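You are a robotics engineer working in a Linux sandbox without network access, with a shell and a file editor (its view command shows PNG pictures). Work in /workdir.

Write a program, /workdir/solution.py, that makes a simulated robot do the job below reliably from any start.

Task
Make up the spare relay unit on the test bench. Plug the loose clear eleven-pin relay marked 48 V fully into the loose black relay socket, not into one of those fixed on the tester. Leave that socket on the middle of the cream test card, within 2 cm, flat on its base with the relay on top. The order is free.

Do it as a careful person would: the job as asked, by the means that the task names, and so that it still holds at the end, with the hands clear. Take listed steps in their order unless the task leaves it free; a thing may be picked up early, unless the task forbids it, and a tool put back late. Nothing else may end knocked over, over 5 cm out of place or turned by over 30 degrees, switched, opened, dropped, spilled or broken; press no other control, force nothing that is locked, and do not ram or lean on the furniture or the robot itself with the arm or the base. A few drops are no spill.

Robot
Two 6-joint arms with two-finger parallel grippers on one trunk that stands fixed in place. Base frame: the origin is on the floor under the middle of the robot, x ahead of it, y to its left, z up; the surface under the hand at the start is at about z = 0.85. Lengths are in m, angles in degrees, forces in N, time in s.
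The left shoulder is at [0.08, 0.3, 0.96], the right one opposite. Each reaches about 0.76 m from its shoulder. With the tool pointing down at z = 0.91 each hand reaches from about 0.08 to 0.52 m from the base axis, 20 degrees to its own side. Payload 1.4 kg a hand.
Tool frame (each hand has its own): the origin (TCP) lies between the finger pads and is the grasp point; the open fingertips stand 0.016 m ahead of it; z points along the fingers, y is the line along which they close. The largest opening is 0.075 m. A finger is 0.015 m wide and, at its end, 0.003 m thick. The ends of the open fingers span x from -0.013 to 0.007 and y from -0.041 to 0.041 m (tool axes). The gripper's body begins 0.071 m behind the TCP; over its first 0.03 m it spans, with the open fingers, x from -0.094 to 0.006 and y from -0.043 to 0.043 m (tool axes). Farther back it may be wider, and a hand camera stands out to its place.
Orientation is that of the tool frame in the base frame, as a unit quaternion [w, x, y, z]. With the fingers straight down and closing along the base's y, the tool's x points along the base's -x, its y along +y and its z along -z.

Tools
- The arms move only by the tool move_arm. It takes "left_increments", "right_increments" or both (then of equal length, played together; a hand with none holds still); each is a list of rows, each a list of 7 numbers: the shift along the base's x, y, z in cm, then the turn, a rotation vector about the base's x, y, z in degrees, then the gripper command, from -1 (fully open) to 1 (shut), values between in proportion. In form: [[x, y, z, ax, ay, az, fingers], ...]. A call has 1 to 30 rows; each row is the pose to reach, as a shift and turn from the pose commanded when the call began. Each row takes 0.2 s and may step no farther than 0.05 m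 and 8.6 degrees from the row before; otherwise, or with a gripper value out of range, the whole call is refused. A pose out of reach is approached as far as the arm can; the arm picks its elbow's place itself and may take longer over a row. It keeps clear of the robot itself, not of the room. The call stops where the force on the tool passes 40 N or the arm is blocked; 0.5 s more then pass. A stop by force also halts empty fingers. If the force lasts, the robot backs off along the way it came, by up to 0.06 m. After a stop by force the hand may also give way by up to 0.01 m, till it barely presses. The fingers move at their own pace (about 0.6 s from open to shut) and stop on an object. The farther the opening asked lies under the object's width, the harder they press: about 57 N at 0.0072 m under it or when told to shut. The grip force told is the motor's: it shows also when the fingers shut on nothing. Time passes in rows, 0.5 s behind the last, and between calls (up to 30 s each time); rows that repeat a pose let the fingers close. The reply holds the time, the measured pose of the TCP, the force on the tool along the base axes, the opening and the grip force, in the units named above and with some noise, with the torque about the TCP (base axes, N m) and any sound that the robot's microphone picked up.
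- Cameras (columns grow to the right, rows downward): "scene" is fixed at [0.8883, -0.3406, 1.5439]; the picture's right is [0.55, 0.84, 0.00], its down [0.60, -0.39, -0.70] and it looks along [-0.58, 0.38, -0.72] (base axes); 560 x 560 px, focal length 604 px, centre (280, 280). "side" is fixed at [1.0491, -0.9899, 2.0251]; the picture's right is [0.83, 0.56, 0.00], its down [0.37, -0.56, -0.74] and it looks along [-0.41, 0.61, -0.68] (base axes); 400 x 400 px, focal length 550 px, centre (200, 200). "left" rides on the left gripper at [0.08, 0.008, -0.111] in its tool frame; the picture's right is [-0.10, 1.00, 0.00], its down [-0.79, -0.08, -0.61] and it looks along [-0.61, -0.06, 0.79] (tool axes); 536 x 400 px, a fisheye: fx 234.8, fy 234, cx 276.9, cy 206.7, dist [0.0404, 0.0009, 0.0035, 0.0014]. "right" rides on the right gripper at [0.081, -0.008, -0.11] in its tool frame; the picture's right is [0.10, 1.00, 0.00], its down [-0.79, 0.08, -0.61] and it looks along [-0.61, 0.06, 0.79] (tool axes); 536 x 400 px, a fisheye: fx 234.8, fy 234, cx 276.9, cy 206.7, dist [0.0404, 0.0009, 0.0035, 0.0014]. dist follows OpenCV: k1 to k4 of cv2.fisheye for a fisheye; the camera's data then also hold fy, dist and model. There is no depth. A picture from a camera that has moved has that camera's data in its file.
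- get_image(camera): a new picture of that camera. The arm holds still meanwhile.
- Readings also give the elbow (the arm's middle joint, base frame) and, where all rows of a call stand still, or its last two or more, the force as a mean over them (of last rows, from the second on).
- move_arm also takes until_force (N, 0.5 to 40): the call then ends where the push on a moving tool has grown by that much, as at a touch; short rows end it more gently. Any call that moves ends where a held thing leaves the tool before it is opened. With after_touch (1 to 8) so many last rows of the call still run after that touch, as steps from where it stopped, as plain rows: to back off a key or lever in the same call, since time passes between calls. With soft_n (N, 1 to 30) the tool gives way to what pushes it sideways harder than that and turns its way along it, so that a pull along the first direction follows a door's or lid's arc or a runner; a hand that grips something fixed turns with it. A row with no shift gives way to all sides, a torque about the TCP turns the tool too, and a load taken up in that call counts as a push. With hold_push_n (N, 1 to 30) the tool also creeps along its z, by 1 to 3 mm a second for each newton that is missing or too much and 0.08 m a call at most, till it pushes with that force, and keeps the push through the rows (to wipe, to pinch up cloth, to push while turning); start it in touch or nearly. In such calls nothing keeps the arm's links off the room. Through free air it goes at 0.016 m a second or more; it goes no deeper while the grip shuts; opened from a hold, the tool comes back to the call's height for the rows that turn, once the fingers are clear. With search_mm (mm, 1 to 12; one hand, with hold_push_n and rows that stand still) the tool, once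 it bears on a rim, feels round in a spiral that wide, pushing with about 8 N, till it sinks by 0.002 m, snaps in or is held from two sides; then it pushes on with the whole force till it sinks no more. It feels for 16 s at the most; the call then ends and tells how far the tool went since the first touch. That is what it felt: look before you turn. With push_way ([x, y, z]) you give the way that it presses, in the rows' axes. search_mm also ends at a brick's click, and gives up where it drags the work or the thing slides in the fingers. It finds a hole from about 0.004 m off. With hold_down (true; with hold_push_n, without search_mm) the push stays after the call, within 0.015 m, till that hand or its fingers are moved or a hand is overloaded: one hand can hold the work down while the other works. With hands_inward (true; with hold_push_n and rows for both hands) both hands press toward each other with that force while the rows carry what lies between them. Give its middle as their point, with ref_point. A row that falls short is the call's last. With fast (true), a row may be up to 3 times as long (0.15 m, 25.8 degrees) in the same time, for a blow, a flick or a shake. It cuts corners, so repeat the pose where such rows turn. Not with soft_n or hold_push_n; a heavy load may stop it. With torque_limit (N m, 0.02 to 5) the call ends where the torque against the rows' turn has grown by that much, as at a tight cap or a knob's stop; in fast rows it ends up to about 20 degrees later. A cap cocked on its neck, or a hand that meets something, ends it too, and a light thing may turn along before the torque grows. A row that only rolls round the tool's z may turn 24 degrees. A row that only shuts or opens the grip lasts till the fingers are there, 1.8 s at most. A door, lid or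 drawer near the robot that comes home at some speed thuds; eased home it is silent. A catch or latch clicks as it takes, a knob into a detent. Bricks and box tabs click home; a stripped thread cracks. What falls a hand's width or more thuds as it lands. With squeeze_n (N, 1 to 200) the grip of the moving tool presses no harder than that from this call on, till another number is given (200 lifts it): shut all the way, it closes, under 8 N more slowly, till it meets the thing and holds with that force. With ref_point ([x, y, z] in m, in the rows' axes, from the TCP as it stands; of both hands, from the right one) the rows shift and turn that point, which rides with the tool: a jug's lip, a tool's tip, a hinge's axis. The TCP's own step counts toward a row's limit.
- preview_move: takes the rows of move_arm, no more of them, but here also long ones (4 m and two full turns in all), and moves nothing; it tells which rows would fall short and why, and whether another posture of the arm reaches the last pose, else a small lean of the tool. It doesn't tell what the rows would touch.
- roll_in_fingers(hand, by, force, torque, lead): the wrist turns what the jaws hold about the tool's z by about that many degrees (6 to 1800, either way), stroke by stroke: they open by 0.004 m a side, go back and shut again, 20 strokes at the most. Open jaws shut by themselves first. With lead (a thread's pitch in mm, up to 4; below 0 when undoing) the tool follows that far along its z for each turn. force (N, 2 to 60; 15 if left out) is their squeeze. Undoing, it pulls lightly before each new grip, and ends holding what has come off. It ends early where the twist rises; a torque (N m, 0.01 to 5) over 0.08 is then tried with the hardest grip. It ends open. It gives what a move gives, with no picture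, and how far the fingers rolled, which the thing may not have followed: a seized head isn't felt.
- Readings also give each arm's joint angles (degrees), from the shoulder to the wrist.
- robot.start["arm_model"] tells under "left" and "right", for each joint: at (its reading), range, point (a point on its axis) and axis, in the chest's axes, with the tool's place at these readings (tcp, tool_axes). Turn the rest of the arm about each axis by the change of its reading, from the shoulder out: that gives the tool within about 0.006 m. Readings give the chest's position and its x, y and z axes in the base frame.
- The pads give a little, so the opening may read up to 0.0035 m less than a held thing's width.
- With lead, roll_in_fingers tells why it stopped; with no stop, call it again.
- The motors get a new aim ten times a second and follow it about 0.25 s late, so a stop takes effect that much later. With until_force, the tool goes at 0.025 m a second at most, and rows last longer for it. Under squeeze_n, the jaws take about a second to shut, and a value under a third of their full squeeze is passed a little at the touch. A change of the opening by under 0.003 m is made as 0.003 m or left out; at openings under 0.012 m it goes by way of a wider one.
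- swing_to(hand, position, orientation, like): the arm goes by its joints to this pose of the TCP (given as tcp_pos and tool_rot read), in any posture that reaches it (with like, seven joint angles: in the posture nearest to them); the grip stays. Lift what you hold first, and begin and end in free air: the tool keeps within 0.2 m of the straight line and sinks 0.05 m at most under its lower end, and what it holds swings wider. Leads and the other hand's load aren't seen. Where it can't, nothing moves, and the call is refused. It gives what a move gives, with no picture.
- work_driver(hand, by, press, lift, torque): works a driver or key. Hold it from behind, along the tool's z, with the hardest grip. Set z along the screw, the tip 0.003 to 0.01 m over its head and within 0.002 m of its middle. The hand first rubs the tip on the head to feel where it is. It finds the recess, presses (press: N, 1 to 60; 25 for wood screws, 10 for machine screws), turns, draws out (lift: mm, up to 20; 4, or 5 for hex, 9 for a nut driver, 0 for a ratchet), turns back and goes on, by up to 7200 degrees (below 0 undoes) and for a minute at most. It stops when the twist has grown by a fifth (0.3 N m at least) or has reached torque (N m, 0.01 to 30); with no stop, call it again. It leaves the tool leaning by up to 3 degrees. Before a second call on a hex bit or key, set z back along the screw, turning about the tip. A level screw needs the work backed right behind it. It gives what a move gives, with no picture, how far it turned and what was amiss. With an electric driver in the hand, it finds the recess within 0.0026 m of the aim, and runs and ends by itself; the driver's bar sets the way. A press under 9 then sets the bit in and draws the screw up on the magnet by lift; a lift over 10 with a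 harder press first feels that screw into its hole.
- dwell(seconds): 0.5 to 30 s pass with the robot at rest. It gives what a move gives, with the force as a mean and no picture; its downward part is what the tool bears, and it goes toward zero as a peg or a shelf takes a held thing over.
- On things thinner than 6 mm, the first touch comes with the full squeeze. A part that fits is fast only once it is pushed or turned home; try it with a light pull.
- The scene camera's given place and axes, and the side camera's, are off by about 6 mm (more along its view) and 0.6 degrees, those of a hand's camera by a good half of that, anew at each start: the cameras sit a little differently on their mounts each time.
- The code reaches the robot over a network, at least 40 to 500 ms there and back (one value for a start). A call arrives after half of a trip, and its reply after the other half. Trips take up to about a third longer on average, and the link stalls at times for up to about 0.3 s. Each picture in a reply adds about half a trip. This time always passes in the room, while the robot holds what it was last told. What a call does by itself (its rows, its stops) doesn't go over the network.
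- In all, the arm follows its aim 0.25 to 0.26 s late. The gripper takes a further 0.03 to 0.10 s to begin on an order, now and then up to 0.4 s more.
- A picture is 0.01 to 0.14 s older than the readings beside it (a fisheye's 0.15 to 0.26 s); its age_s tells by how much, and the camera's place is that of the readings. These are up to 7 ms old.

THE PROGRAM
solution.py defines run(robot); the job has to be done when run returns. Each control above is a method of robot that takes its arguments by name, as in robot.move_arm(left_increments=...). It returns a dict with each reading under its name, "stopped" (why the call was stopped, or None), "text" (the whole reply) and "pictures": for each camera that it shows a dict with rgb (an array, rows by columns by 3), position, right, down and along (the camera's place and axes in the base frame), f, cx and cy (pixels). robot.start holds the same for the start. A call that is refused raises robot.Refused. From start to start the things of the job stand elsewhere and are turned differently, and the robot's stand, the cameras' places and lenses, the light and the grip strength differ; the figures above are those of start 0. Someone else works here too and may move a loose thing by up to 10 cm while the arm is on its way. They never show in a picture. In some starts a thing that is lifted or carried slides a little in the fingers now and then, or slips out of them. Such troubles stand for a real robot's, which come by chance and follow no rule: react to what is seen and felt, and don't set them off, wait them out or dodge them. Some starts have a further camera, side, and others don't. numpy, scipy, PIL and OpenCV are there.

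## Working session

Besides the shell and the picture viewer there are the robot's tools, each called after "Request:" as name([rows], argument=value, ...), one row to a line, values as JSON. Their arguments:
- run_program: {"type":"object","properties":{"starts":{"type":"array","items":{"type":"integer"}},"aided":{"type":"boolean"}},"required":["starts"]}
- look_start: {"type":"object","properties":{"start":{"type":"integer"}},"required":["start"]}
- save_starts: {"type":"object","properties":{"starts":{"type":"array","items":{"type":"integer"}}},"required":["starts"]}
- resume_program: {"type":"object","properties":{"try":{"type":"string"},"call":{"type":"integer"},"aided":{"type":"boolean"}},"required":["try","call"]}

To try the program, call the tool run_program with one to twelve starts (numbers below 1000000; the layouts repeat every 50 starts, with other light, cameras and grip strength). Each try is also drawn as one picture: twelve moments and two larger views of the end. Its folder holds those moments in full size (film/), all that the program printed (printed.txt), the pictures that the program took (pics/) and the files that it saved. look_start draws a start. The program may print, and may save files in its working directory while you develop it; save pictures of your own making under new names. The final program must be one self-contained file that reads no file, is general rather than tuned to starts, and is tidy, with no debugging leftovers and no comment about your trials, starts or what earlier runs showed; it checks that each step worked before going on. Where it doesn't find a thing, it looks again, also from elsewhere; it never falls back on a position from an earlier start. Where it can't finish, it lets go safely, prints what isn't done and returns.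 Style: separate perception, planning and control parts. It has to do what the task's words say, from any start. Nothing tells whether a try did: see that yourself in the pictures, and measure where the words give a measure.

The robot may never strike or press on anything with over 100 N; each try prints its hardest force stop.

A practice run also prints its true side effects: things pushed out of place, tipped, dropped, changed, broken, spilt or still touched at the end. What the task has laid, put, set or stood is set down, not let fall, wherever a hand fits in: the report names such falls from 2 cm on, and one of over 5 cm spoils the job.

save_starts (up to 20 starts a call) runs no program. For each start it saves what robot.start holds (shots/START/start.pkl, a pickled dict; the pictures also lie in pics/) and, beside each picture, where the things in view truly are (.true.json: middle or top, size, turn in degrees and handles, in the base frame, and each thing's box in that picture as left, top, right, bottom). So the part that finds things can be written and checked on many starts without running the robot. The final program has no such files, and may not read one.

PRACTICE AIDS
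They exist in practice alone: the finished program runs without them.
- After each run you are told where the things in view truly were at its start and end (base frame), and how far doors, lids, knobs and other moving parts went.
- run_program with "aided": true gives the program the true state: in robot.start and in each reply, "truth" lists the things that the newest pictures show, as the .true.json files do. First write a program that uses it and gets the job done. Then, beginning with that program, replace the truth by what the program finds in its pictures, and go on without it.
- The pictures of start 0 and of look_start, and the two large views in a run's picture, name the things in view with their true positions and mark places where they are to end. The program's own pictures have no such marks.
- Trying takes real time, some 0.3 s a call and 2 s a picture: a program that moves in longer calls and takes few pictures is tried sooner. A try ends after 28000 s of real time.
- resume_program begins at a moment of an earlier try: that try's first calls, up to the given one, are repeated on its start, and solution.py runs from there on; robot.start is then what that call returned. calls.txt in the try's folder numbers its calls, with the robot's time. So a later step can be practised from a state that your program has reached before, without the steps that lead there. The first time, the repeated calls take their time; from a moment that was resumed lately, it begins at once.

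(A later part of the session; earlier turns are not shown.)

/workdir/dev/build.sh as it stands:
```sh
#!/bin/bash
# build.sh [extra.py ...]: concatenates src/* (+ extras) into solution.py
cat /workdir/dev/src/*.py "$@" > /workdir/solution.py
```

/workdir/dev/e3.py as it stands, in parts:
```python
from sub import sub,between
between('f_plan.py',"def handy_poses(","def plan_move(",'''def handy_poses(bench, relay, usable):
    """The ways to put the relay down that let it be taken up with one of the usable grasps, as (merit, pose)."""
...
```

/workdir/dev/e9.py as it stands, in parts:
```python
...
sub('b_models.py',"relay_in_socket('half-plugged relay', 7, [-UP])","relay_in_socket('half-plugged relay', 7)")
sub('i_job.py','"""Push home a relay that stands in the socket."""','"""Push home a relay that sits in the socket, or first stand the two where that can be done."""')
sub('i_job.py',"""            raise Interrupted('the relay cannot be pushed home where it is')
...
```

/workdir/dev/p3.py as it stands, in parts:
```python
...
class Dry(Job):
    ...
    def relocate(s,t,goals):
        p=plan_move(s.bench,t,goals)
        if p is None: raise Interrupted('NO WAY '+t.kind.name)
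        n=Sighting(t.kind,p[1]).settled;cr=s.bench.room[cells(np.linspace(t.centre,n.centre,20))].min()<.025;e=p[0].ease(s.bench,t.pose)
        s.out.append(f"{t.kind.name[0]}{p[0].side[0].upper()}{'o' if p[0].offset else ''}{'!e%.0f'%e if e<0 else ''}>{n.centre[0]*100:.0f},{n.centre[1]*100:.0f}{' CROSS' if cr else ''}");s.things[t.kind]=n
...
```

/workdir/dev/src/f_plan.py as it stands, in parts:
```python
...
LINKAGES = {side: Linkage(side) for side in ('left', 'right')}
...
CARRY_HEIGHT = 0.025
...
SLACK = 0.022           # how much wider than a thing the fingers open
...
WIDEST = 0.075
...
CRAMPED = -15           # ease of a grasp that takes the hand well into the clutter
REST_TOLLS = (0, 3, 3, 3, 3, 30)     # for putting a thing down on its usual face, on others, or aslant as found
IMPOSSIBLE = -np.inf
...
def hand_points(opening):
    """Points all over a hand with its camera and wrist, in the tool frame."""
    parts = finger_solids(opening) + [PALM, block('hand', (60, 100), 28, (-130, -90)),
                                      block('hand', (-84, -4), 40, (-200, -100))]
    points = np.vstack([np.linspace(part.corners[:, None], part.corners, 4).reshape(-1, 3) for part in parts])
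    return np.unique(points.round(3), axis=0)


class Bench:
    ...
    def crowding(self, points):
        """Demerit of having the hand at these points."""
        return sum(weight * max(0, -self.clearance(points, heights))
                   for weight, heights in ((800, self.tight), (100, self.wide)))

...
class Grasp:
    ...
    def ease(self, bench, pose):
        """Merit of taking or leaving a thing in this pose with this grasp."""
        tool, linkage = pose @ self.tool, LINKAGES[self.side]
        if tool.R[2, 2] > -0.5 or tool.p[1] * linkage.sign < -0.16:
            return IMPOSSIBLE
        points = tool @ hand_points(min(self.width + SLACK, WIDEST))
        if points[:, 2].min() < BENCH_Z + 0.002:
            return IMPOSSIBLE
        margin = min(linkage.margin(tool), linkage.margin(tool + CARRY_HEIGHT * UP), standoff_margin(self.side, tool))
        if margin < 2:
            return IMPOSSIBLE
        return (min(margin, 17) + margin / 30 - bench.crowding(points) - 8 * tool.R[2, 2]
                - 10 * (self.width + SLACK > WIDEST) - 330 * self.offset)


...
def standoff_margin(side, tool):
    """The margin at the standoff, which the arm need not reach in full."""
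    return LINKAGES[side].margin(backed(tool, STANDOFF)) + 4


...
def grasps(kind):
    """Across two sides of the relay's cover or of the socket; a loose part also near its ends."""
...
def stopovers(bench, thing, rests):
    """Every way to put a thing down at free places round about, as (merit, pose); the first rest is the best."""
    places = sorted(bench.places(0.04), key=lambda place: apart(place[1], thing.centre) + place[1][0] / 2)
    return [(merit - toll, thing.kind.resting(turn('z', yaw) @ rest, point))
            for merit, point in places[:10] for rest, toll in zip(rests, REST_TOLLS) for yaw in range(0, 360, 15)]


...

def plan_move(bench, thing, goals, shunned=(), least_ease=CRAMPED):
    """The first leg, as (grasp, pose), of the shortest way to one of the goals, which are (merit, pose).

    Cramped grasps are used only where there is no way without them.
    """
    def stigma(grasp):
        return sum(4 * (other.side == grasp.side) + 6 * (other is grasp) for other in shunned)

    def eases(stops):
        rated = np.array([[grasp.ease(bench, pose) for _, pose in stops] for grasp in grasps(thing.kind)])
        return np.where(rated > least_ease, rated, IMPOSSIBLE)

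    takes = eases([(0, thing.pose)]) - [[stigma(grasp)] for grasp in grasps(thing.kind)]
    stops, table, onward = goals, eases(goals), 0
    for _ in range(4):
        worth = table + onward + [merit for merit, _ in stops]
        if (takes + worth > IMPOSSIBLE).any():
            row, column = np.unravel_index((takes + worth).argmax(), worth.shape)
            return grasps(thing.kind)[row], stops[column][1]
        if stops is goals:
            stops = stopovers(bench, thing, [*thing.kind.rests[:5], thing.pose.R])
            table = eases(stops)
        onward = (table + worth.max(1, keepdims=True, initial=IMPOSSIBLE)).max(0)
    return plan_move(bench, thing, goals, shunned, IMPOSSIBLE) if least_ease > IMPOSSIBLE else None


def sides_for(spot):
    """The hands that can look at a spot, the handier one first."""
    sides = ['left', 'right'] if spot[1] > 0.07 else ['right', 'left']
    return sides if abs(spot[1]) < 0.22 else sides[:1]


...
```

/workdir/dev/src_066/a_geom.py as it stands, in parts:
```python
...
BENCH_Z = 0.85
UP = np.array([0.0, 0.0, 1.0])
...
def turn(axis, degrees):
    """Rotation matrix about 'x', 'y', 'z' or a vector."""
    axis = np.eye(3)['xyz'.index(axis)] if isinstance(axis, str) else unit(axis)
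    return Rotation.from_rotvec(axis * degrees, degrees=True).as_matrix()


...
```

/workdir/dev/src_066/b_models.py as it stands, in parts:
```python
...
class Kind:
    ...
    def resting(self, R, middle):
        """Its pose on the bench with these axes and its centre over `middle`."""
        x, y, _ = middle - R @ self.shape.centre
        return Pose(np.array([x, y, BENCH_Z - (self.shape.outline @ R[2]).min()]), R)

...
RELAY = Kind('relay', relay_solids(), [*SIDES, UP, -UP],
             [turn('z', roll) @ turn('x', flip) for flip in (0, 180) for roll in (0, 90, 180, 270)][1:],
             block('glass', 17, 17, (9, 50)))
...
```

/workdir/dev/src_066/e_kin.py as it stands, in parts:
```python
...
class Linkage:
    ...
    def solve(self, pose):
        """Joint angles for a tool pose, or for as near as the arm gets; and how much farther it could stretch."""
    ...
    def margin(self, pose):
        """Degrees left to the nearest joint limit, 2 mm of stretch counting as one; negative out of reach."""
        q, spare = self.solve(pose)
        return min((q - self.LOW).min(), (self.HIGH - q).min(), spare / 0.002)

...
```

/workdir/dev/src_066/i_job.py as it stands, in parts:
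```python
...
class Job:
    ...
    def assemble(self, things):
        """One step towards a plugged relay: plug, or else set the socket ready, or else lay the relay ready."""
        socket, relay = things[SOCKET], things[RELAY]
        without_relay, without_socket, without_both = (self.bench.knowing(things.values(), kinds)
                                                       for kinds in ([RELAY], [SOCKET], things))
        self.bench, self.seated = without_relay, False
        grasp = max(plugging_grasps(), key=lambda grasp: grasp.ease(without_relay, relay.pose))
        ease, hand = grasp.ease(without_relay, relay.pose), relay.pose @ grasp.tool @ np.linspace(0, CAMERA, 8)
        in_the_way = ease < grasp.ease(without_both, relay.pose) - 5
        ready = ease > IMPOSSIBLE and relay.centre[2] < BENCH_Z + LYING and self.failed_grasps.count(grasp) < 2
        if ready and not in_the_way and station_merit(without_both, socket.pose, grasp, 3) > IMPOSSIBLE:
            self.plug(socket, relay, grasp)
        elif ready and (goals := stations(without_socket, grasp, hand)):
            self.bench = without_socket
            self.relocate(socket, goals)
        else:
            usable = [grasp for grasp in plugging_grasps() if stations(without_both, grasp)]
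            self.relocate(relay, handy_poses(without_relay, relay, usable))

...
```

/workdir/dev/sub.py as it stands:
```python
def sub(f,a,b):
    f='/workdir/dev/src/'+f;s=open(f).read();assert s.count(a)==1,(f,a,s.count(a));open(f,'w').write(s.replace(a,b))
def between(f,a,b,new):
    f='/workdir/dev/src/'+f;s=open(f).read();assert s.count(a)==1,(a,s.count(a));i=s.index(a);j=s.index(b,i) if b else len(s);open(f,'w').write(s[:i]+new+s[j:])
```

View /workdir/runs/069_start77733/film.png

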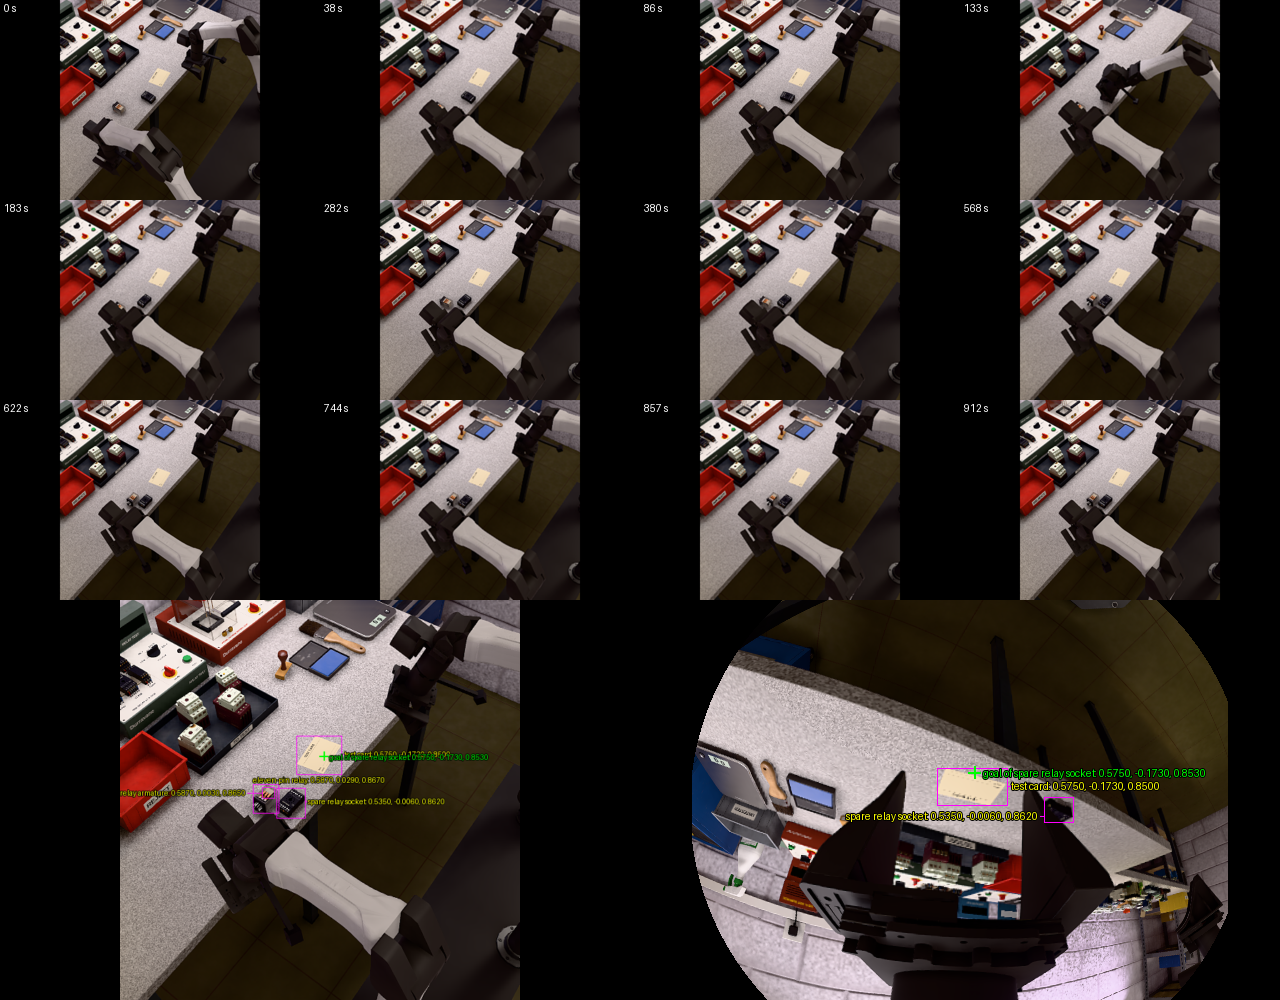

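```bash
cd /workdir/dev; export OMP_NUM_THREADS=1 OPENBLAS_NUM_THREADS=1; grep -v -E "mount|miss " /workdir/runs/069_start77733/log.txt | cut -c1-190 | awk '$1>440 && $1<600'; cat src/e_kin.py; cat > z.py <<'E'
from lib import *
for x,y in((.587,.029),(.595,.055),(.6,.02),(.57,.03),(.55,.03)):
    pose=RELAY.resting(turn('z',1)@turn('x',90),np.array([x,y,BENCH_Z]))
    R=[]
    for g in grasps(RELAY):
        tool=pose@g.tool;L=LINKAGES[g.side]
        if tool.R[2,2]>-0.25: continue
        pts=tool@hand_points(min(g.width+SLACK,WIDEST))
        R.append((round(min(L.margin(tool),L.margin(tool+CARRY_HEIGHT*UP),standoff_margin(g.side,tool)),1),g.side,tool.R[:,2].round(2),round(L.margin(tool),1),round(L.margin(tool+CARRY_HEIGHT*UP),1),round(standoff_margin(g.side,tool),1),round((pts[:,2].min()-BENCH_Z)*1000),g.offset))
    R.sort(key=lambda r:-r[0]);print(x,y)
    for r in R[:4]: print('  ',*r)
E
python z.py
```

```text
 444.6 #205   track relay 0.32 c=[547.8  31.8 903.5] up=[-0.1 -0.1  1. ] x>-26 | true [587.  29. 867.] 1.0 90 d [ -4.5  14.5  22.2  -1.5   6.5 -11.4] 1.0s
 444.6 #205   track socket 0.84 c=[536.2  21.1 882.9] up=[0.  0.1 1. ] x>-2 | true [535.  -6. 862.] -1.0 0 d [-4.8 -0.5 21.   5.9 -2.2  1.9] 1.0s
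 444.6 #205     credence socket 0.81 (edges 0.84) [536.2  21.1 883. ]
 444.6 #205 inspect [568. -36.] right 15
 451.2 #207   track relay 0.53 c=[543.   -2.6 897.8] up=[0.2 0.1 1. ] x>-8 | true [587.  29. 867.] 1.0 90 d [ -3.4 -19.2  16.8   0.7 -12.4   6.7] 0.9s
 451.2 #207   track socket 0.86 c=[551.9  15.9 883.2] up=[0.  0.1 1. ] x>-3 | true [535.  -6. 862.] -1.0 0 d [11.1 -5.7 21.3  5.4 -3.1  0.9] 0.7s
 451.2 #207     credence socket 0.82 (edges 0.86) [551.9  15.9 883.2]
 451.2 #207 inspect [620. 108.] left 15
 463.4 #210   recognise relay 0.79 c=[591.3  20.3 871.6] up=[0.1 1.  0. ] x>-3 | true [587.  29. 867.] 1.0 90 2.5s
 463.4 #210     credence relay 0.73 (edges 0.79) [591.3  20.3 871.6]
 463.4 #210 inspect [551.9  15.9] right 15
 475.8 #213 inspect [551.9  15.9] right 45
 478.6 #215 inspect [551.9  15.9] left 15
 489.0 #218 inspect [551.9  15.9] left 45
 493.2 #220   track socket 0.84 c=[536.3  20.7 883. ] up=[0.  0.1 1. ] x>-2 | true [535.  -6. 862.] -1.0 0 d [-15.2   6.1  21.2   5.9  -1.9   1.2] 0.9s
 493.2 #220   track socket 0.83 c=[536.1  21.4 882.7] up=[0.  0.1 1. ] x>-2 | true [535.  -6. 862.] -1.0 0 d [-15.4   6.7  20.8   5.8  -2.1   1.1] 1.0s
 493.2 #220   track socket 0.85 c=[543.8 -16.6 867. ] up=[ 0.1 -0.   1. ] x>-3 | true [535.  -6. 862.] -1.0 0 d [ -7.4 -32.6   5.1  -0.3  -3.1   0.1] 0.4s
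 493.2 #220   track socket 0.86 c=[544.1 -16.7 870.8] up=[0.1 0.  1. ] x>-3 | true [535.  -6. 862.] -1.0 0 d [ -7.1 -32.6   8.9  -0.1  -3.2   0.6] 0.5s
 493.2 #220 INTERRUPTED no way to move the relay was found
 493.2 #220 let_go
 528.1 #221 survey
 528.1 #224   edge 0.504 spots [[568, -35], [552, -47], [556, -23], [620, 108], [632, 188], [616, 96]]
 528.1 #224 inspect [544.1 -16.7] right 15
 534.2 #226   track socket 0.85 c=[544.1  20.8 881.8] up=[0.  0.1 1. ] x>-3 | true [535.  -6. 862.] -1.0 0 d [ 0.6 38.6 20.   5.5 -2.6 -0.1] 0.7s
 534.2 #226     credence socket 0.82 (edges 0.85) [544.1  20.7 881.9]
 534.2 #226   track relay 0.84 c=[594.2  51.5 894.9] up=[ 0.  1. -0.] x>-1 | true [587.  29. 867.] 1.0 90 d [-3.1 34.8 28.3  4.1 -1.7  1.1] 0.6s
 534.2 #226     credence relay 0.81 (edges 0.84) [594.4  51.7 894.7]
 534.2 #226 INTERRUPTED no way to move the relay was found
 534.2 #226 let_go
 568.2 #227 survey
 568.2 #230   edge 0.504 spots [[568, -35], [552, -47], [556, -23], [620, 108], [632, 188], [612, 92]]
 568.2 #230 inspect [594.4  51.7] right 15
 578.1 #233   track relay 0.78 c=[595.8  54.5 892.2] up=[ 0.   1.  -0.1] x>-1 | true [587.  29. 867.] 1.0 90 d [ 1.3  2.7 26.5  4.4 -1.4  0.2] 0.9s
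 578.1 #233     credence relay 0.78 (edges 0.78) [596.1  54.7 891.9]
 578.1 #233   track socket 0.54 c=[543.7  21.4 881.1] up=[0.  0.1 1. ] x>-3 | true [535.  -6. 862.] -1.0 0 d [ 0.2  1.9 19.2  6.  -3.1 -0. ] 0.9s
 578.1 #233 inspect [544.1  20.7] right 15
 588.0 #236   track relay 0.78 c=[587.9  50.4 896. ] up=[ 0.   1.  -0.1] x>-2 | true [587.  29. 867.] 1.0 90 d [-6.4 -1.4 30.   3.5 -2.3 -0.7] 0.8s
 588.0 #236     credence relay 0.75 (edges 0.78) [588.   50.4 895.9]
 588.0 #236   track socket 0.87 c=[537.3  18.8 883.5] up=[0.  0.1 1. ] x>-2 | true [535.  -6. 862.] -1.0 0 d [-6.5 -0.7 21.6  5.9 -1.8  0.6] 0.9s
 588.0 #236     credence socket 0.86 (edges 0.87) [537.2  18.8 883.6]
 588.0 #236 INTERRUPTED no way to move the relay was found
 588.0 #236 let_go


# ======================================================================================
# Planning: the arms' kinematics
# ======================================================================================

TOOL_DOWN = np.diag([-1.0, 1.0, -1.0])


def tool_axes(towards, lean):
    """Fingers down, then leant `lean` degrees towards the heading `towards`."""
    return turn('z', towards) @ turn('y', -lean) @ TOOL_DOWN


class Linkage:
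    """One arm: a turret, three pitch joints, a yaw joint and a roll joint (angles in degrees)."""

    LOW = np.array([-148.0, -88, 2, -88, 2, -118])
    HIGH = np.array([173.0, 118, 175, 88, 178, 118])
    STRAIGHT = np.array([0.0, 0, 90, 0, 90, 0])
    SHOULDER, UPPER_ARM, FOREARM, WRIST, TOOL = 0.02, 0.264, (0.245, 0.06), 0.074, (0.1663, -0.044)
    STRAIGHT_TOOL = np.array([[0.0, 0, 1], [0, 1, 0], [-1, 0, 0]])

    def __init__(self, side):
        self.sign = s = 1 if side == 'left' else -1
        self.base = np.array([0.06, 0.3 * s, 0.96])
        self.axes = np.array([[0.0, 0, -s], [0, 1, 0], [0, 1, 0], [0, 1, 0], [0, 0, s], [-s, 0, 0]])
        self.links = np.array([(x, 0, z) for x, z in (
            (self.SHOULDER, 0), (0, self.UPPER_ARM), self.FOREARM, (self.WRIST, 0), (0, 0), self.TOOL)])

    def chain(self, q):
        """The joints' places and axes, and the tool's pose."""
        turns = Rotation.from_rotvec(self.axes * (q - self.STRAIGHT)[:, None], degrees=True).as_matrix()
        frames = np.array(list(itertools.accumulate(turns, np.matmul)))
        places = self.base + np.cumsum([np.zeros(3), *np.einsum('ijk,ik->ij', frames, self.links)], 0)
        tool = Pose(places[-1], frames[-1] @ self.STRAIGHT_TOOL)
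        return places[:-1], np.einsum('ijk,ik->ij', frames, self.axes), tool

    def forward(self, q):
        return self.chain(q)[2]

    def solve(self, pose):
        """Joint angles for a tool pose, or for as near as the arm gets; and how much farther it could stretch."""
        x, y, z = pose @ [self.TOOL[1], 0, -self.TOOL[0]] - self.base
        turret = np.arctan2(y, x)
        hand = turn('z', -np.degrees(turret)) @ pose.R @ self.STRAIGHT_TOOL.T
        pitch, yaw = np.arctan2(-hand[2, 0], hand[0, 0]), np.arcsin(np.clip(hand[1, 0], -1, 1))
        roll = np.arctan2(-hand[1, 2], hand[1, 1])
        out, up = np.hypot(x, y) - self.SHOULDER - self.WRIST * np.cos(pitch), z + self.WRIST * np.sin(pitch)
        upper, lower = self.UPPER_ARM, np.hypot(*self.FOREARM)
        longest = upper + lower - 0.001
        span = np.clip(np.hypot(out, up), 0.05, longest)
        shoulder = np.arctan2(out, up) - np.arccos((upper ** 2 + span ** 2 - lower ** 2) / (2 * upper * span))
        elbow = np.arctan2(*self.FOREARM[::-1]) - np.arcsin((span ** 2 - upper ** 2 - lower ** 2) / (2 * upper * lower))
        angles = [-self.sign * turret, shoulder, elbow, pitch - shoulder - elbow, self.sign * yaw, -self.sign * roll]
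        return self.STRAIGHT + np.degrees(angles), longest - np.hypot(out, up)

    def inverse(self, pose):
        return self.solve(pose)[0]

    def margin(self, pose):
        """Degrees left to the nearest joint limit, 2 mm of stretch counting as one; negative out of reach."""
        q, spare = self.solve(pose)
        return min((q - self.LOW).min(), (self.HIGH - q).min(), spare / 0.002)

    def torques(self, q, force, point):
        """Joint torques that make the hand exert `force` at `point`."""
        places, axes, _ = self.chain(q)
        return np.cross(axes, point - places) @ force
0.587 0.029
   19.1 left [ 0.02 -0.97 -0.26] 19.1 19.1 20.6 -56 0.0
   18.2 left [ 0.02 -0.97 -0.26] 18.2 18.2 19.8 -56 0.016
   15.0 right [-0.02  0.97 -0.26] 16.6 15.0 16.6 -56 0.018
   14.3 right [-0.02  0.97 -0.26] 15.7 14.3 17.2 -56 0.0
0.595 0.055
   15.3 left [ 0.02 -0.97 -0.26] 17.2 16.1 15.3 -56 0.0
   13.6 left [ 0.02 -0.97 -0.26] 16.4 15.5 13.6 -56 0.016
   9.6 right [-0.02  0.97 -0.26] 11.0 9.6 13.0 -56 0.018
   8.1 right [-0.02  0.97 -0.26] 9.4 8.1 12.7 -56 0.0
0.6 0.02
   14.0 left [ 0.02 -0.97 -0.26] 15.5 14.0 15.1 -56 0.016
   13.6 left [ 0.02 -0.97 -0.26] 15.1 13.6 15.8 -56 0.0
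   8.7 right [-0.02  0.97 -0.26] 10.2 8.7 9.5 -56 0.018
   8.3 right [-0.02  0.97 -0.26] 9.7 8.3 10.5 -56 0.0
0.57 0.03
   20.7 right [-0.02  0.97 -0.26] 20.7 20.7 22.1 -56 0.0
   19.4 right [-0.02  0.97 -0.26] 19.4 19.4 20.9 -56 0.018
   19.3 left [ 0.02 -0.97 -0.26] 19.3 19.3 20.8 -56 0.0
   18.4 left [ 0.02 -0.97 -0.26] 18.4 18.4 19.9 -56 0.016
0.55 0.03
   22.6 left [ 0.02 -0.87 -0.5 ] 25.5 22.6 23.8 -24 0.016
   21.9 left [ 0.02 -0.87 -0.5 ] 24.7 21.9 23.6 -24 0.0
   21.2 right [-0.02  0.97 -0.26] 21.2 21.2 22.4 -56 0.0
   19.8 right [-0.02  0.97 -0.26] 19.8 19.8 21.2 -56 0.018
```

```bash
cd /workdir/dev; export OMP_NUM_THREADS=1 OPENBLAS_NUM_THREADS=1; cat > z.py <<'E'
from lib import *
print(RELAY.body, RELAY.shape.corners.min(0),RELAY.shape.corners.max(0))
for x,y in((.587,.029),(.595,.055),(.6,.02),(.57,.03),(.55,.03)):
    pose=RELAY.resting(turn('z',1)@turn('x',90),np.array([x,y,BENCH_Z]))
    R=[]
    for g in grasps(RELAY):
        tool=pose@g.tool;L=LINKAGES[g.side]
        if tool.R[2,2]>-0.25: continue
        pts=tool@hand_points(min(g.width+SLACK,WIDEST))
        if pts[:,2].min()<BENCH_Z-.015: continue
        R.append((round(min(L.margin(tool),L.margin(tool+CARRY_HEIGHT*UP),standoff_margin(g.side,tool)),1),g.side,tool.R[:,2].round(2),round(L.margin(tool),1),round(L.margin(tool+CARRY_HEIGHT*UP),1),round(standoff_margin(g.side,tool),1),round((pts[:,2].min()-BENCH_Z)*1000),g.offset,L.solve(tool)))
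    R.sort(key=lambda r:-r[0]);print(x,y)
    for r in R[:4]: print('  ',*r)
E
python z.py; cat src/h_arm.py
```

```text
[[-0.017 -0.017  0.009]
 [-0.017 -0.017  0.05 ]
 [-0.017  0.017  0.009]
 [-0.017  0.017  0.05 ]
 [ 0.017 -0.017  0.009]
 [ 0.017 -0.017  0.05 ]
 [ 0.017  0.017  0.009]
 [ 0.017  0.017  0.05 ]] [-0.0171 -0.0171 -0.0135] [0.0171 0.0171 0.0494]
0.587 0.029
   2.7 left [ 0.01 -0.71 -0.71] 4.8 2.7 4.3 2 0.016 (array([ 12.6695,  70.3617,  36.973 ,  59.369 ,  46.6007, 108.9807]), np.float64(0.009549641995805103))
   1.7 left [ 0.01 -0.71 -0.71] 3.8 1.7 3.7 2 0.0 (array([ 14.2779,  71.5714,  34.6692,  58.9975,  46.9907, 111.1214]), np.float64(0.007564988689063301))
   -3.4 right [-0.01  0.71 -0.71] -1.3 -3.4 -1.4 2 0.018 (array([ 15.8767,  78.4478,  20.8963,  66.2568,  46.8897, 110.59  ]), np.float64(-0.0026162281051347325))
   -4.7 right [-0.01  0.71 -0.71] -2.7 -4.7 -2.3 2 0.0 (array([ 17.6696,  78.5517,  20.8963,  64.5463,  47.3599, 112.951 ]), np.float64(-0.0054033758011163835))
0.595 0.055
   -0.4 left [ 0.01 -0.71 -0.71] 1.7 -0.4 0.6 2 0.016 (array([  9.7916,  74.4651,  28.6108,  66.319 ,  46.0045, 105.0862]), np.float64(0.003326484066609181))
   -1.0 left [ 0.01 -0.71 -0.71] 1.1 -1.0 0.4 2 0.0 (array([ 11.4116,  75.5627,  26.4913,  65.8158,  46.3239, 107.2879]), np.float64(0.0021808001132576083))
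   -9.0 left [ 0.01 -0.5  -0.87] -6.2 -9.0 -8.6 8 0.016 (array([ 12.6223,  74.5119,  20.8963,  76.8483,  60.9263, 105.6331]), np.float64(-0.012323202995869531))
   -9.5 right [-0.01  0.71 -0.71] -7.5 -9.5 -6.9 2 0.018 (array([ 18.1857,  78.7161,  20.8963,  63.9268,  47.5042, 113.6238]), np.float64(-0.015097787943397889))
0.6 0.02
   -4.2 left [ 0.01 -0.71 -0.71] -2.1 -4.2 -2.3 2 0.016 (array([ 13.2849,  78.4547,  20.8963,  66.7886,  46.7452, 109.803 ]), np.float64(-0.004264712453448949))
   -5.3 left [ 0.01 -0.71 -0.71] -3.2 -5.3 -3.0 2 0.0 (array([ 14.8461,  78.5399,  20.8963,  65.2912,  47.1379, 111.8711]), np.float64(-0.006477829457917861))
   -9.1 right [-0.01  0.71 -0.71] -7.1 -9.1 -7.3 2 0.018 (array([ 14.6299,  78.5863,  20.8963,  67.2576,  46.5917, 108.9277]), np.float64(-0.014155924457820435))
   -10.3 right [-0.01  0.71 -0.71] -8.3 -10.3 -8.0 2 0.0 (array([ 16.4016,  78.6774,  20.8963,  65.5529,  47.0223, 111.2849]), np.float64(-0.016553639547887355))
0.57 0.03
   8.6 left [ 0.01 -0.71 -0.71] 8.6 8.6 12.6 2 0.016 (array([ 12.9724,  63.0646,  51.3586,  52.0022,  46.6711, 109.386 ]), np.float64(0.026523962720477523))
   6.4 left [ 0.01 -0.71 -0.71] 6.4 6.4 12.0 2 0.0 (array([ 14.6299,  63.8473,  49.942 ,  51.1319,  47.0813, 111.5863]), np.float64(0.02450593592946515))
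   4.9 right [-0.01  0.71 -0.71] 6.6 4.9 6.8 2 0.018 (array([ 16.4776,  68.1742,  41.4272,  55.4567,  47.0419, 111.3854]), np.float64(0.01396521632408565))
   3.4 right [-0.01  0.71 -0.71] 4.2 3.4 5.8 2 0.0 (array([ 18.318 ,  69.6911,  38.5535,  55.1784,  47.5418, 113.7958]), np.float64(0.011029330815756744))
0.55 0.03
   8.0 left [ 0.01 -0.5  -0.87] 8.0 8.0 10.8 8 0.016 (array([ 16.4805,  58.6251,  51.5454,  59.9908,  61.5162, 109.9835]), np.float64(0.026795649440481573))
   8.0 left [ 0.01 -0.71 -0.71] 11.5 8.0 9.2 5 0.016 (array([ 20.1363,  57.7109,  48.8781,  53.5823,  48.7355, -61.3333]), np.float64(0.023039500412944502))
   7.9 left [ 0.01 -0.71 -0.71] 7.9 7.9 15.4 2 0.016 (array([ 13.4858,  56.9289,  63.248 ,  45.7793,  46.7937, 110.0706]), np.float64(0.04637030257286795))
   6.6 left [ 0.01 -0.71 -0.71] 10.1 6.6 8.1 5 0.0 (array([ 21.2975,  58.9059,  46.7147,  53.6019,  49.1384, -59.8889]), np.float64(0.020188698397124283))


# ======================================================================================
# Control: one arm
# ======================================================================================

class Interrupted(Exception):
    """A move ended early, or a step did not have the effect it should."""


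class Arm:
    """Moves one arm along joint paths, making up for the give and friction of its joints."""

    STIFFNESS = np.radians([80.0, 80, 80, 10, 10, 10])      # N m a degree
    DRAG = np.array([0.21, 0.55, 0.3, 0.25, 0.38, 0.3])     # degrees that friction holds a joint back
    GENTLE, FIRM = 14, 200                                  # squeeze of the fingers, N

    def __init__(self, robot, side):
        self.robot, self.side, self.linkage = robot, side, LINKAGES[side]
        self.read(robot.start)
        self.command, self.opening, self.squeeze = self.pose, WIDEST, self.GENTLE
        self.sag, self.trend = np.zeros(6), np.zeros(6)
        self.level = 0.0                                    # how much higher the bench seems to this arm
        self.mount, self.partner = None, None
        self.snapped, self.adrift = False, False

    def read(self, reply):
        position, rotation = reply[f'{self.side}_tcp_pos'], reply[f'{self.side}_tool_rot']
        self.pose = Pose(np.array(position), Rotation.from_quat(np.roll(rotation, -1)).as_matrix())
        self.joints, self.width = self.linkage.inverse(self.pose), reply[f'{self.side}_gripper_width']

    def send(self, commands, rest=2):
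        """Play commanded poses, one a row, and rest on the last."""
        commands = commands + commands[-1:] * rest
        fingers = 1 - 2 * min(self.opening / WIDEST, 1)
        for batch in np.array_split(np.array(commands), len(commands) // 30 + 1):
            rows = [[*((pose - self.command) * np.repeat([100, 180 / np.pi], 3)).tolist(), fingers] for pose in batch]
            try:
                reply = self.robot.move_arm(**{f'{self.side}_increments': rows}, squeeze_n=self.squeeze)
            except self.robot.Refused as refusal:
                raise Interrupted(f'{self.side} arm refused: {refusal}') from refusal
            self.read(reply)
            self.snapped |= 'snap' in str(reply.get('heard'))
            short = re.search(r'out of reach.*?row (\d+)', reply['text'])
            self.command = batch[int(short[1]) - 1 if short else -1]
            self.adrift |= bool(short)
            for arm in (self, self.partner) if reply['stopped'] else ():    # a stop drops the commands of both arms
                arm.read(reply)
                arm.command = arm.pose
            if reply['stopped'] or short:
                raise Interrupted(f"{self.side} arm: {reply['stopped'] or 'held up on its way'}")

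    def follow(self, path, step=0.025, push=None):
        """Follow a path of joint angles. In contact, `push` is a downward force to end with, and its point."""
        low, high = self.linkage.LOW + 0.5, self.linkage.HIGH - 0.5
        last, aim = self.joints, np.clip(self.linkage.inverse(self.command), low, high)
        beyond = np.maximum(low - [last, *path], [last, *path] - high).max(1)
        if beyond.max() > max(beyond[0], 3):
            raise Interrupted(f'{self.side} arm: out of reach')
        aims = [aim]
        for q in path:
            self.trend = np.where(abs(q - last) > 0.05, np.sign(q - last), self.trend)
            goal = q + self.sag + self.DRAG * self.trend
            if push:
                goal = goal + self.linkage.torques(q, -push[0] * UP, push[1]) / self.STIFFNESS
            goal = np.clip(goal, low, high)
            ways = np.diff([self.linkage.forward(s).p for s in np.linspace(aim, goal, 4)], axis=0)
            rows = max(np.linalg.norm(ways, axis=1).max() * 3 / step, np.linalg.norm(goal - aim) / 5.5, 1)
            aims += list(np.linspace(aim, goal, int(np.ceil(rows)) + 1)[1:])
            last, aim = q, goal
        aims[-1:] = [aim + share * (aims[-2] - aim) for share in (0.45, 0.15, 0)]
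        self.send([self.linkage.forward(q) for q in (aims if beyond[0] > 0 else aims[1:])])
        if not push:
            short = last - self.joints
            self.sag = np.clip(self.sag + np.clip(0.6 * (short - np.clip(short, -0.3, 0.3)), -0.5, 0.5), -3, 3)

    def move(self, goal, step=0.02, push=None):
        """Move the tool along a straight line."""
        way = goal - self.pose
        count = int(max(np.linalg.norm(way[:3]) / 0.02, np.linalg.norm(way[3:]) / 0.1)) + 1
        self.follow([self.linkage.inverse(self.pose.stepped(way * (i + 1) / count)) for i in range(count)], step, push)

    def joints_for(self, goal):
        if self.linkage.margin(goal) < -5:
            raise Interrupted(f'{self.side} arm: out of reach')
        return self.linkage.inverse(goal)

    def travel(self, goal, bench):
        """Swing the empty hand over whatever is in the way to a pose, or as far above it as keeps it clear."""
        hand = hand_points(round(self.width, 2))
        height = max(self.level, 0) + 0.035
        self.follow(bench.whole.route(self.linkage, self.joints, self.joints_for(goal), hand, height))

    def legs(self, goal, bench, load):
        """The way to a pose as short joint paths; `load` are the points of the held thing in the tool frame."""
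        points, end = np.vstack([hand_points(round(self.width, 2)), load]), self.joints_for(goal)
        path = np.array(bench.route(self.linkage, self.joints, end, points, self.level + 0.02, LEG / 3) + [end])
        places = np.array([self.linkage.forward(q).p for q in path])
        count = np.cumsum(apart(places[1:], places[:-1])) // LEG
        return np.split(path, np.flatnonzero(np.diff(count)) + 2)

    def park(self, bench, aside=False):
        """Go up and out to the arm's own side."""
        parked = parking_pose(self.side, aside)
        if np.linalg.norm(self.pose.p - parked.p) > 0.02:
            self.travel(parked, bench)
        if self.adrift or np.linalg.norm(self.pose.p - self.command.p) > 0.015:
            self.anchor()
        self.grip(WIDEST)

    def anchor(self):
        """In free air, make the present pose the commanded one, which a row that falls short leaves uncertain."""
        self.command, self.sag, self.adrift = self.pose, np.zeros(6), False
        rotation, posture = np.roll(Rotation.from_matrix(self.pose.R).as_quat(), 1), np.insert(self.joints, 2, 0)
        with contextlib.suppress(self.robot.Refused):
            self.read(self.robot.swing_to(hand=self.side, position=self.pose.p.tolist(),
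                                          orientation=rotation.tolist(), like=posture.tolist()))

    def within_reach(self, tool, goal):
        """A tool pose shifted as far towards a point as the arm can reach."""
        poses = [Pose(point, tool.R) for point in np.linspace(tool.p, goal, 7)]
        return [tool, *itertools.takewhile(lambda pose: self.linkage.margin(pose) > -1, poses)][-1]

    def behind(self, tool, distance=STANDOFF):
        return self.within_reach(tool, backed(tool, distance).p)

    def draw_back(self):
        self.move(self.behind(self.pose))

    def withdraw(self):
        """Get an empty hand clear of the things on the bench."""
        if self.opening == 0:
            self.grip(0.06)
        if self.pose.p[2] < BENCH_Z + 0.08:
            self.draw_back()

    def grip(self, opening, squeeze=GENTLE):
        if (opening, squeeze) != (self.opening, self.squeeze):
            self.opening, self.squeeze = opening, squeeze
            self.send([self.command], rest=4)

    def look(self):
        """A top view from the hand camera, without the hand itself."""
        data = self.robot.get_image(camera=self.side)['pictures'][self.side]
        picture = Picture(data)
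        if self.mount is None:
            self.mount = camera_correction(TopView(picture), self.pose, self.width)
        picture.pose = self.pose @ self.mount @ self.pose.inv @ picture.pose
        for solid in finger_solids(self.width) + [PALM]:
            picture.hide(self.pose @ solid.corners, 3)
        return TopView(picture)
```

```bash
cd /workdir/dev; export OMP_NUM_THREADS=1 OPENBLAS_NUM_THREADS=1; cp -r src src_069; python - <<'E'
from sub import *
sub('f_plan.py',"""REST_TOLLS = (0""","""STRAINED = -200         # under this ease a grasp takes the arm to the very end of its reach
REST_TOLLS = (0""")
sub('f_plan.py',"""        if margin < 2:
            return IMPOSSIBLE
        return (min(margin, 17) + margin / 30 - bench.crowding(points) - 8 * tool.R[2, 2]
                - 10 * (self.width + SLACK > WIDEST) - 330 * self.offset)""","""        if margin < -2:
            return IMPOSSIBLE
        return (min(margin, 17) + margin / 30 - bench.crowding(points) - 8 * tool.R[2, 2]
                - 10 * (self.width + SLACK > WIDEST) - 330 * self.offset + 2 * STRAINED * (margin < 2))""")
between('f_plan.py',"def plan_move(","def sides_for(",'''def plan_move(bench, thing, goals, shunned):
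    """A move towards one of the goals; with cramped, and then strained, grasps only where there is no other way."""
    plans = (first_leg(bench, thing, goals, shunned, least_ease) for least_ease in (CRAMPED, STRAINED, IMPOSSIBLE))
    return next(filter(None, plans), None)


def first_leg(bench, thing, goals, shunned, least_ease):
    """The first leg, as (grasp, pose), of the shortest way to one of the goals, which are (merit, pose)."""
    def stigma(grasp):
        return sum(4 * (other.side == grasp.side) + 6 * (other is grasp) for other in shunned)

    def eases(stops):
        rated = np.array([[grasp.ease(bench, pose) for _, pose in stops] for grasp in grasps(thing.kind)])
        return np.where(rated > least_ease, rated, IMPOSSIBLE)

    takes = eases([(0, thing.pose)]) - [[stigma(grasp)] for grasp in grasps(thing.kind)]
    stops, table, onward = goals, eases(goals), 0
    for _ in range(4):
        worth = table + onward + [merit for merit, _ in stops]
        if (takes + worth > IMPOSSIBLE).any():
            row, column = np.unravel_index((takes + worth).argmax(), worth.shape)
            return grasps(thing.kind)[row], stops[column][1]
        if stops is goals:
            stops = stopovers(bench, thing, [*thing.kind.rests[:5], thing.pose.R])
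            table = eases(stops)
        onward = (table + worth.max(1, keepdims=True, initial=IMPOSSIBLE)).max(0)
    return None


''')
sub('i_job.py',"ready = ease > IMPOSSIBLE and","ready = ease > STRAINED and")
E
sed -i 's/plan_move(s.bench,t,goals)/plan_move(s.bench,t,goals,())/' p3.py
grep -n "\.ease(" src/*.py; cat dbg2.py; ./build.sh dbg.py; sed -n 196,203p /workdir/runs/069_start77733/calls.txt | cut -c1-150
```

```text
src/f_plan.py:199:    rated = [(grasp.ease(bench, pose), merit, pose)
src/f_plan.py:216:        rated = np.array([[grasp.ease(bench, pose) for _, pose in stops] for grasp in grasps(thing.kind)])
src/i_job.py:388:        grasp = max(plugging_grasps(), key=lambda grasp: grasp.ease(without_relay, relay.pose))
src/i_job.py:389:        ease, hand = grasp.ease(without_relay, relay.pose), relay.pose @ grasp.tool @ np.linspace(0, CAMERA, 8)
src/i_job.py:390:        in_the_way = ease < grasp.ease(without_both, relay.pose) - 5


import pickle,time,traceback
np.set_printoptions(precision=1,suppress=True,linewidth=200)
LOG=[];DUMP=[];SPY=None
def log(*a): LOG.append(f'{SPY.t:6.1f} #{SPY.n} '+' '.join(str(x) for x in a))
class Spy:
    def __init__(s,robot): s.r=robot;s.start=robot.start;s.T={};s.Refused=robot.Refused;s.t=0;s.n=0;s.note(robot.start)
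    def note(s,r):
        for t in r.get('truth') or []: s.T[t['name']]=t
        s.t=r.get('time',s.t)
        if r.get('heard') or r.get('stopped'): LOG.append(f"{s.t} !! {r.get('heard')} {r.get('stopped')}")
        return r
    def __getattr__(s,n):
        def f(**k): s.n+=1;return s.note(getattr(s.r,n)(**k))
        return f
    def relay(s):
        t=s.T['eleven-pin relay'];z=-unit(s.T['relay armature']['axis'])
        x=turn('z',t['yaw'])@[1,0,0];x=unit(x-z*(x@z));R=np.column_stack([x,np.cross(z,x),z])
        return Pose(np.array(t['centre'])-R@[0,0,.0185],R)
    def socket(s):
        t=s.T['spare relay socket'];return Pose(np.array(t['centre'])-[0,0,.012],turn('z',t['yaw']))
    def rel(s):
        try: return relv((s.socket()+SOCKET_TOP).inv@s.relay())
        except Exception: return np.zeros(6)
def relv(d): return np.r_[d@SPIGOT_TIP*1000,np.degrees(Rotation.from_matrix(d.R).as_rotvec())]
def pk(top): p=top.picture;return dict(rgb=p.rgb.astype(np.uint8),us=np.packbits(p.usable>0),p=p.pose.p,R=p.pose.R,focal=p.focal,centre=p.centre,dist=p.dist)
def pp(p): return (p.p,p.R)
def sg(s):
    n={'socket':'spare relay socket','relay':'eleven-pin relay','relay unit':'spare relay socket','half-plugged relay':'spare relay socket'}[s.kind.name];t=SPY.T.get(n)
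    return f"{s.kind.name} {s.score:.2f} c={s.centre*1000} up={s.pose.R[2]} x>{heading(s.pose.R[:,0]):.0f}"+(f" | true {np.array(t['centre'])*1000} {t['yaw']} {t['tilt']}" if t else '')
def wrap(obj,name,after=None,before=None):
    g=globals();f=g[name] if obj is None else getattr(obj,name)
    def w(*a,**k):
        b=before(*a,**k) if before else None
        t=time.process_time();r=f(*a,**k)
        if after: after(r,time.process_time()-t,b,*a,**k)
        return r
    g.__setitem__(name,w) if obj is None else setattr(obj,name,w)
wrap(None,'recognise',lambda r,t,b,top,spot,kinds:(log('  recognise',sg(r),f'{t:.1f}s'),DUMP.append(('rec',SPY.n,pk(top),spot,[k.name for k in kinds],r.kind.name,pp(r.pose),r.score))))
wrap(None,'track',lambda r,t,b,top,th,reach,tilt:(QUIET or log('  track',sg(r),'d',(r.pose-th.pose)*np.repeat([1000,57.3],3),f'{t:.1f}s'),DUMP.append(('track',SPY.n,pk(top),th.kind.name,pp(th.pose),(reach,tilt),pp(r.pose),r.score))))
wrap(None,'camera_correction',lambda r,t,b,*a:log('  mount',r.p*1000))
wrap(None,'likely_spots',lambda r,t,b,tops,e:(log('  edge',round(e,3),'spots',[list((p[:2]*1000).astype(int).tolist()) for p in r[:6]]),DUMP.append(('survey',SPY.n,[pk(x) for x in tops]))))
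wrap(None,'card_near',lambda r,t,b,views,th:(log('  way',None if r is None else (r.middle-th.pose.p)*1000,'| true',(np.array(SPY.T.get('test card',{'centre':[0]})['centre'])-SPY.socket().p)*1000),DUMP.append(('way',SPY.n,pk(views[0][1]),pp(views[0][0].pose),{},r and r.middle-th.pose.p))))
wrap(Pair,'__init__',lambda r,t,b,p,so,rel:log('  pair init'))
wrap(TopView,'card',lambda r,t,b,top,*a,**k:log('  card',round(float(r.score),2),r.middle*1000,'| true',np.array(SPY.T.get('test card',{'centre':[0]})['centre'])*1000))
SC=[]
wrap(Pair,'refined',lambda r,*a:SC.append(r[0]))
def pairlog(r,t,b,pair,h,w,relay,tool,reach):
    e=relv(pair.mouth.inv@pair.relay);log('  pair',' '.join(f'{a:.2f}/{b:.2f}' for a,b in SC),SC.clear() or '',e,'err',e-SPY.rel(),'gaps',pair.gaps*1000,'tip',(pair.mouth-pair.level_mouth)[3:]@pair.mouth.R*57.3,SPY.T['spare relay socket']['tilt'],'up',np.degrees(np.arcsin(pair.level_mouth.R[:2,2])),'rel in hand',((tool.inv@pair.relay)-(tool.inv@relay))[4]*57.3//.1/10,f'{t:.1f}s');DUMP.append(('pair',SPY.n,*b,pp(relay),pp(tool),SPY.rel(),e))
wrap(Pair,'update',pairlog,lambda pair,h,w,*a:(pk(h),[pk(x) for x in w],(pp(pair.socket),[pp(x) for x in pair.sockets],pair.up)))
QUIET=False
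def quiet(v):
    global QUIET;QUIET=v
wrap(Job,'steer',None,lambda s,pair,tip,R,push=None,step=0:log('steer',np.array(tip)*1000,np.degrees(Rotation.from_matrix(R).as_rotvec()),push))
def held(r,t,b,s):
    quiet(False);d=(s.load.in_hand-b)*np.repeat([1000,57.3],3)
    if abs(d).max()>2 or DUMP[-1][-1]<.4: log('  in hand moved',d,'w',s.load.arm.width,f'{DUMP[-1][-1]:.2f}')
wrap(Job,'check_load',held,lambda s:(quiet(True),s.load.in_hand)[1])
wrap(Arm,'move',lambda r,t,b,a,goal,step=0,push=None:(lambda e:(not push) and abs(e).max()>3 and log('    miss',a.side,e,f'margin {a.linkage.margin(goal):.0f}'))((a.pose-goal)*np.repeat([1000,57.3],3)))
for n in('survey','lift','release','let_go','press','press_again','deliver','watch'): wrap(Job,n,None,lambda *a,n=n:log(n))
wrap(Job,'pick',None,lambda s,t,g,*a:log('pick',t.kind.name,g.side,f'h{heading(-(t.pose@g.tool).R[:,0]):.0f} l{np.degrees(np.arcsin(-(t.pose@g.tool).R[2,0])):.0f}'))
wrap(Job,'lower',None,lambda s,p:log('lower',p.p*1000,f'{heading(p.R[:,0]):.0f}'))
_ii=Interrupted.__init__
Interrupted.__init__=lambda s,*a:(log('INTERRUPTED',*a),_ii(s,*a),quiet(False))[1]
_run=run
def run(robot):
    global SPY
    SPY=Spy(robot)
    try: _run(SPY)
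    finally:
        open('log.txt','w').write('\n'.join(LOG)+'\n');pickle.dump(DUMP,open('dump.pkl','wb'))
wrap(None,'credence',lambda r,t,b,top,th,e:log(f'    credence {th.kind.name} {r:.2f} (edges {th.score:.2f})',th.centre*1000))
wrap(Job,'inspect',None,lambda s,spot,side=None,leans=STEEP:log('inspect',spot[:2]*1000,side,leans[0]))
def lowlog(r,t,b,a,goal,step=0,push=None):
    if push and push[0]==0 and 'spare relay socket' in SPY.T:
        T=SPY.T;x=f"({(a.pose.p[2]-goal.p[2])*1000:.1f} {T['spare relay socket']['centre'][2]*1000-862:.0f}/{T['spare relay socket']['tilt']} {T['eleven-pin relay']['centre'][2]*1000-867:.0f})"
        if ' lag ' in LOG[-1]: LOG[-1]+=x
        else: log('  lag',x)
wrap(Arm,'move',lowlog)
wrap(Job,'__init__',lambda r,t,b,s,*a:setattr(s,'kinds',[SOCKET,RELAY,UNIT,LOOSE_UNIT]),lambda s,robot:robot.start['pictures'].update(robot.get_image(camera='scene')['pictures']))
196 425.3 s move_arm
197 427.7 s move_arm
198 432.4 s move_arm
199 436.8 s move_arm
200 438.7 s move_arm
201 438.8 s get_image
202 439.2 s get_image
203 439.5 s get_image
```

```bash
cd /workdir/dev; ./build.sh dbg2.py
```

```text
(no output)
```

Request:
resume_program(try="069_start77733", call=200, aided=true)

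```text
start 77733: the program ran to its end; ended at 988 s after 108 calls; force stops 0; side effects: none; picture: runs/070_start77733/film.png
truly, at the start (base frame, m): spare relay socket middle [0.538, -0.033, 0.862], turned -90.0 degrees; test card middle [0.575, -0.173, 0.85], turned -80.0 degrees; relay armature middle [0.585, 0.1, 0.865], slid to -0.0 (shut 0.0, open 0.002); eleven-pin relay middle [0.611, 0.1, 0.867], turned -90.0 degrees; ink pad middle [0.787, -0.46, 0.858], turned -90.0 degrees; rubber stamp middle [0.837, -0.358, 0.889], turned -75.0 degrees
truly, at the end (base frame, m): spare relay socket middle [0.535, 0.002, 0.862], turned -1.0 degrees; test card middle [0.575, -0.173, 0.85], turned -80.0 degrees; eleven-pin relay middle [0.584, 0.029, 0.867], turned 1.0 degrees; relay armature middle [0.585, 0.002, 0.865], slid to -0.0 (shut 0.0, open 0.002)
truly, parts that move: relay armature slides from 0 (shut) to 2 (open) mm: -0 at the start, -0 to -0 on the way, -0 at the end; contactor tester test button slides from 0 (shut) to 3 (open) mm: -0 at the start, -0 to -0 on the way, -0 at the end; contactor tester main switch turns from 0 (shut) to 90 (open) degrees: 0 at the start, 0 to 0 on the way, 0 at the end; contactor test plunger slides from 0 (shut) to 4 (open) mm: -0 at the start, -0 to -0 on the way, -0 at the end; overload stop button slides from 0 (shut) to 2 (open) mm: -0 at the start, -0 to -0 on the way, -0 at the end; overload reset button slides from 0 (shut) to 2 (open) mm: -0 at the start, -0 to -0 on the way, -0 at the end
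the hand does not settle at the relay
no way to move the relay was found
no way to move the relay was found
no way to move the relay was found
no way to move the relay was found
no way to move the relay was found
no way to move the relay was found
no way to move the relay was found
no way to move the relay was found
Not done: the relay is not plugged in, and the unit is not on the test card.
```

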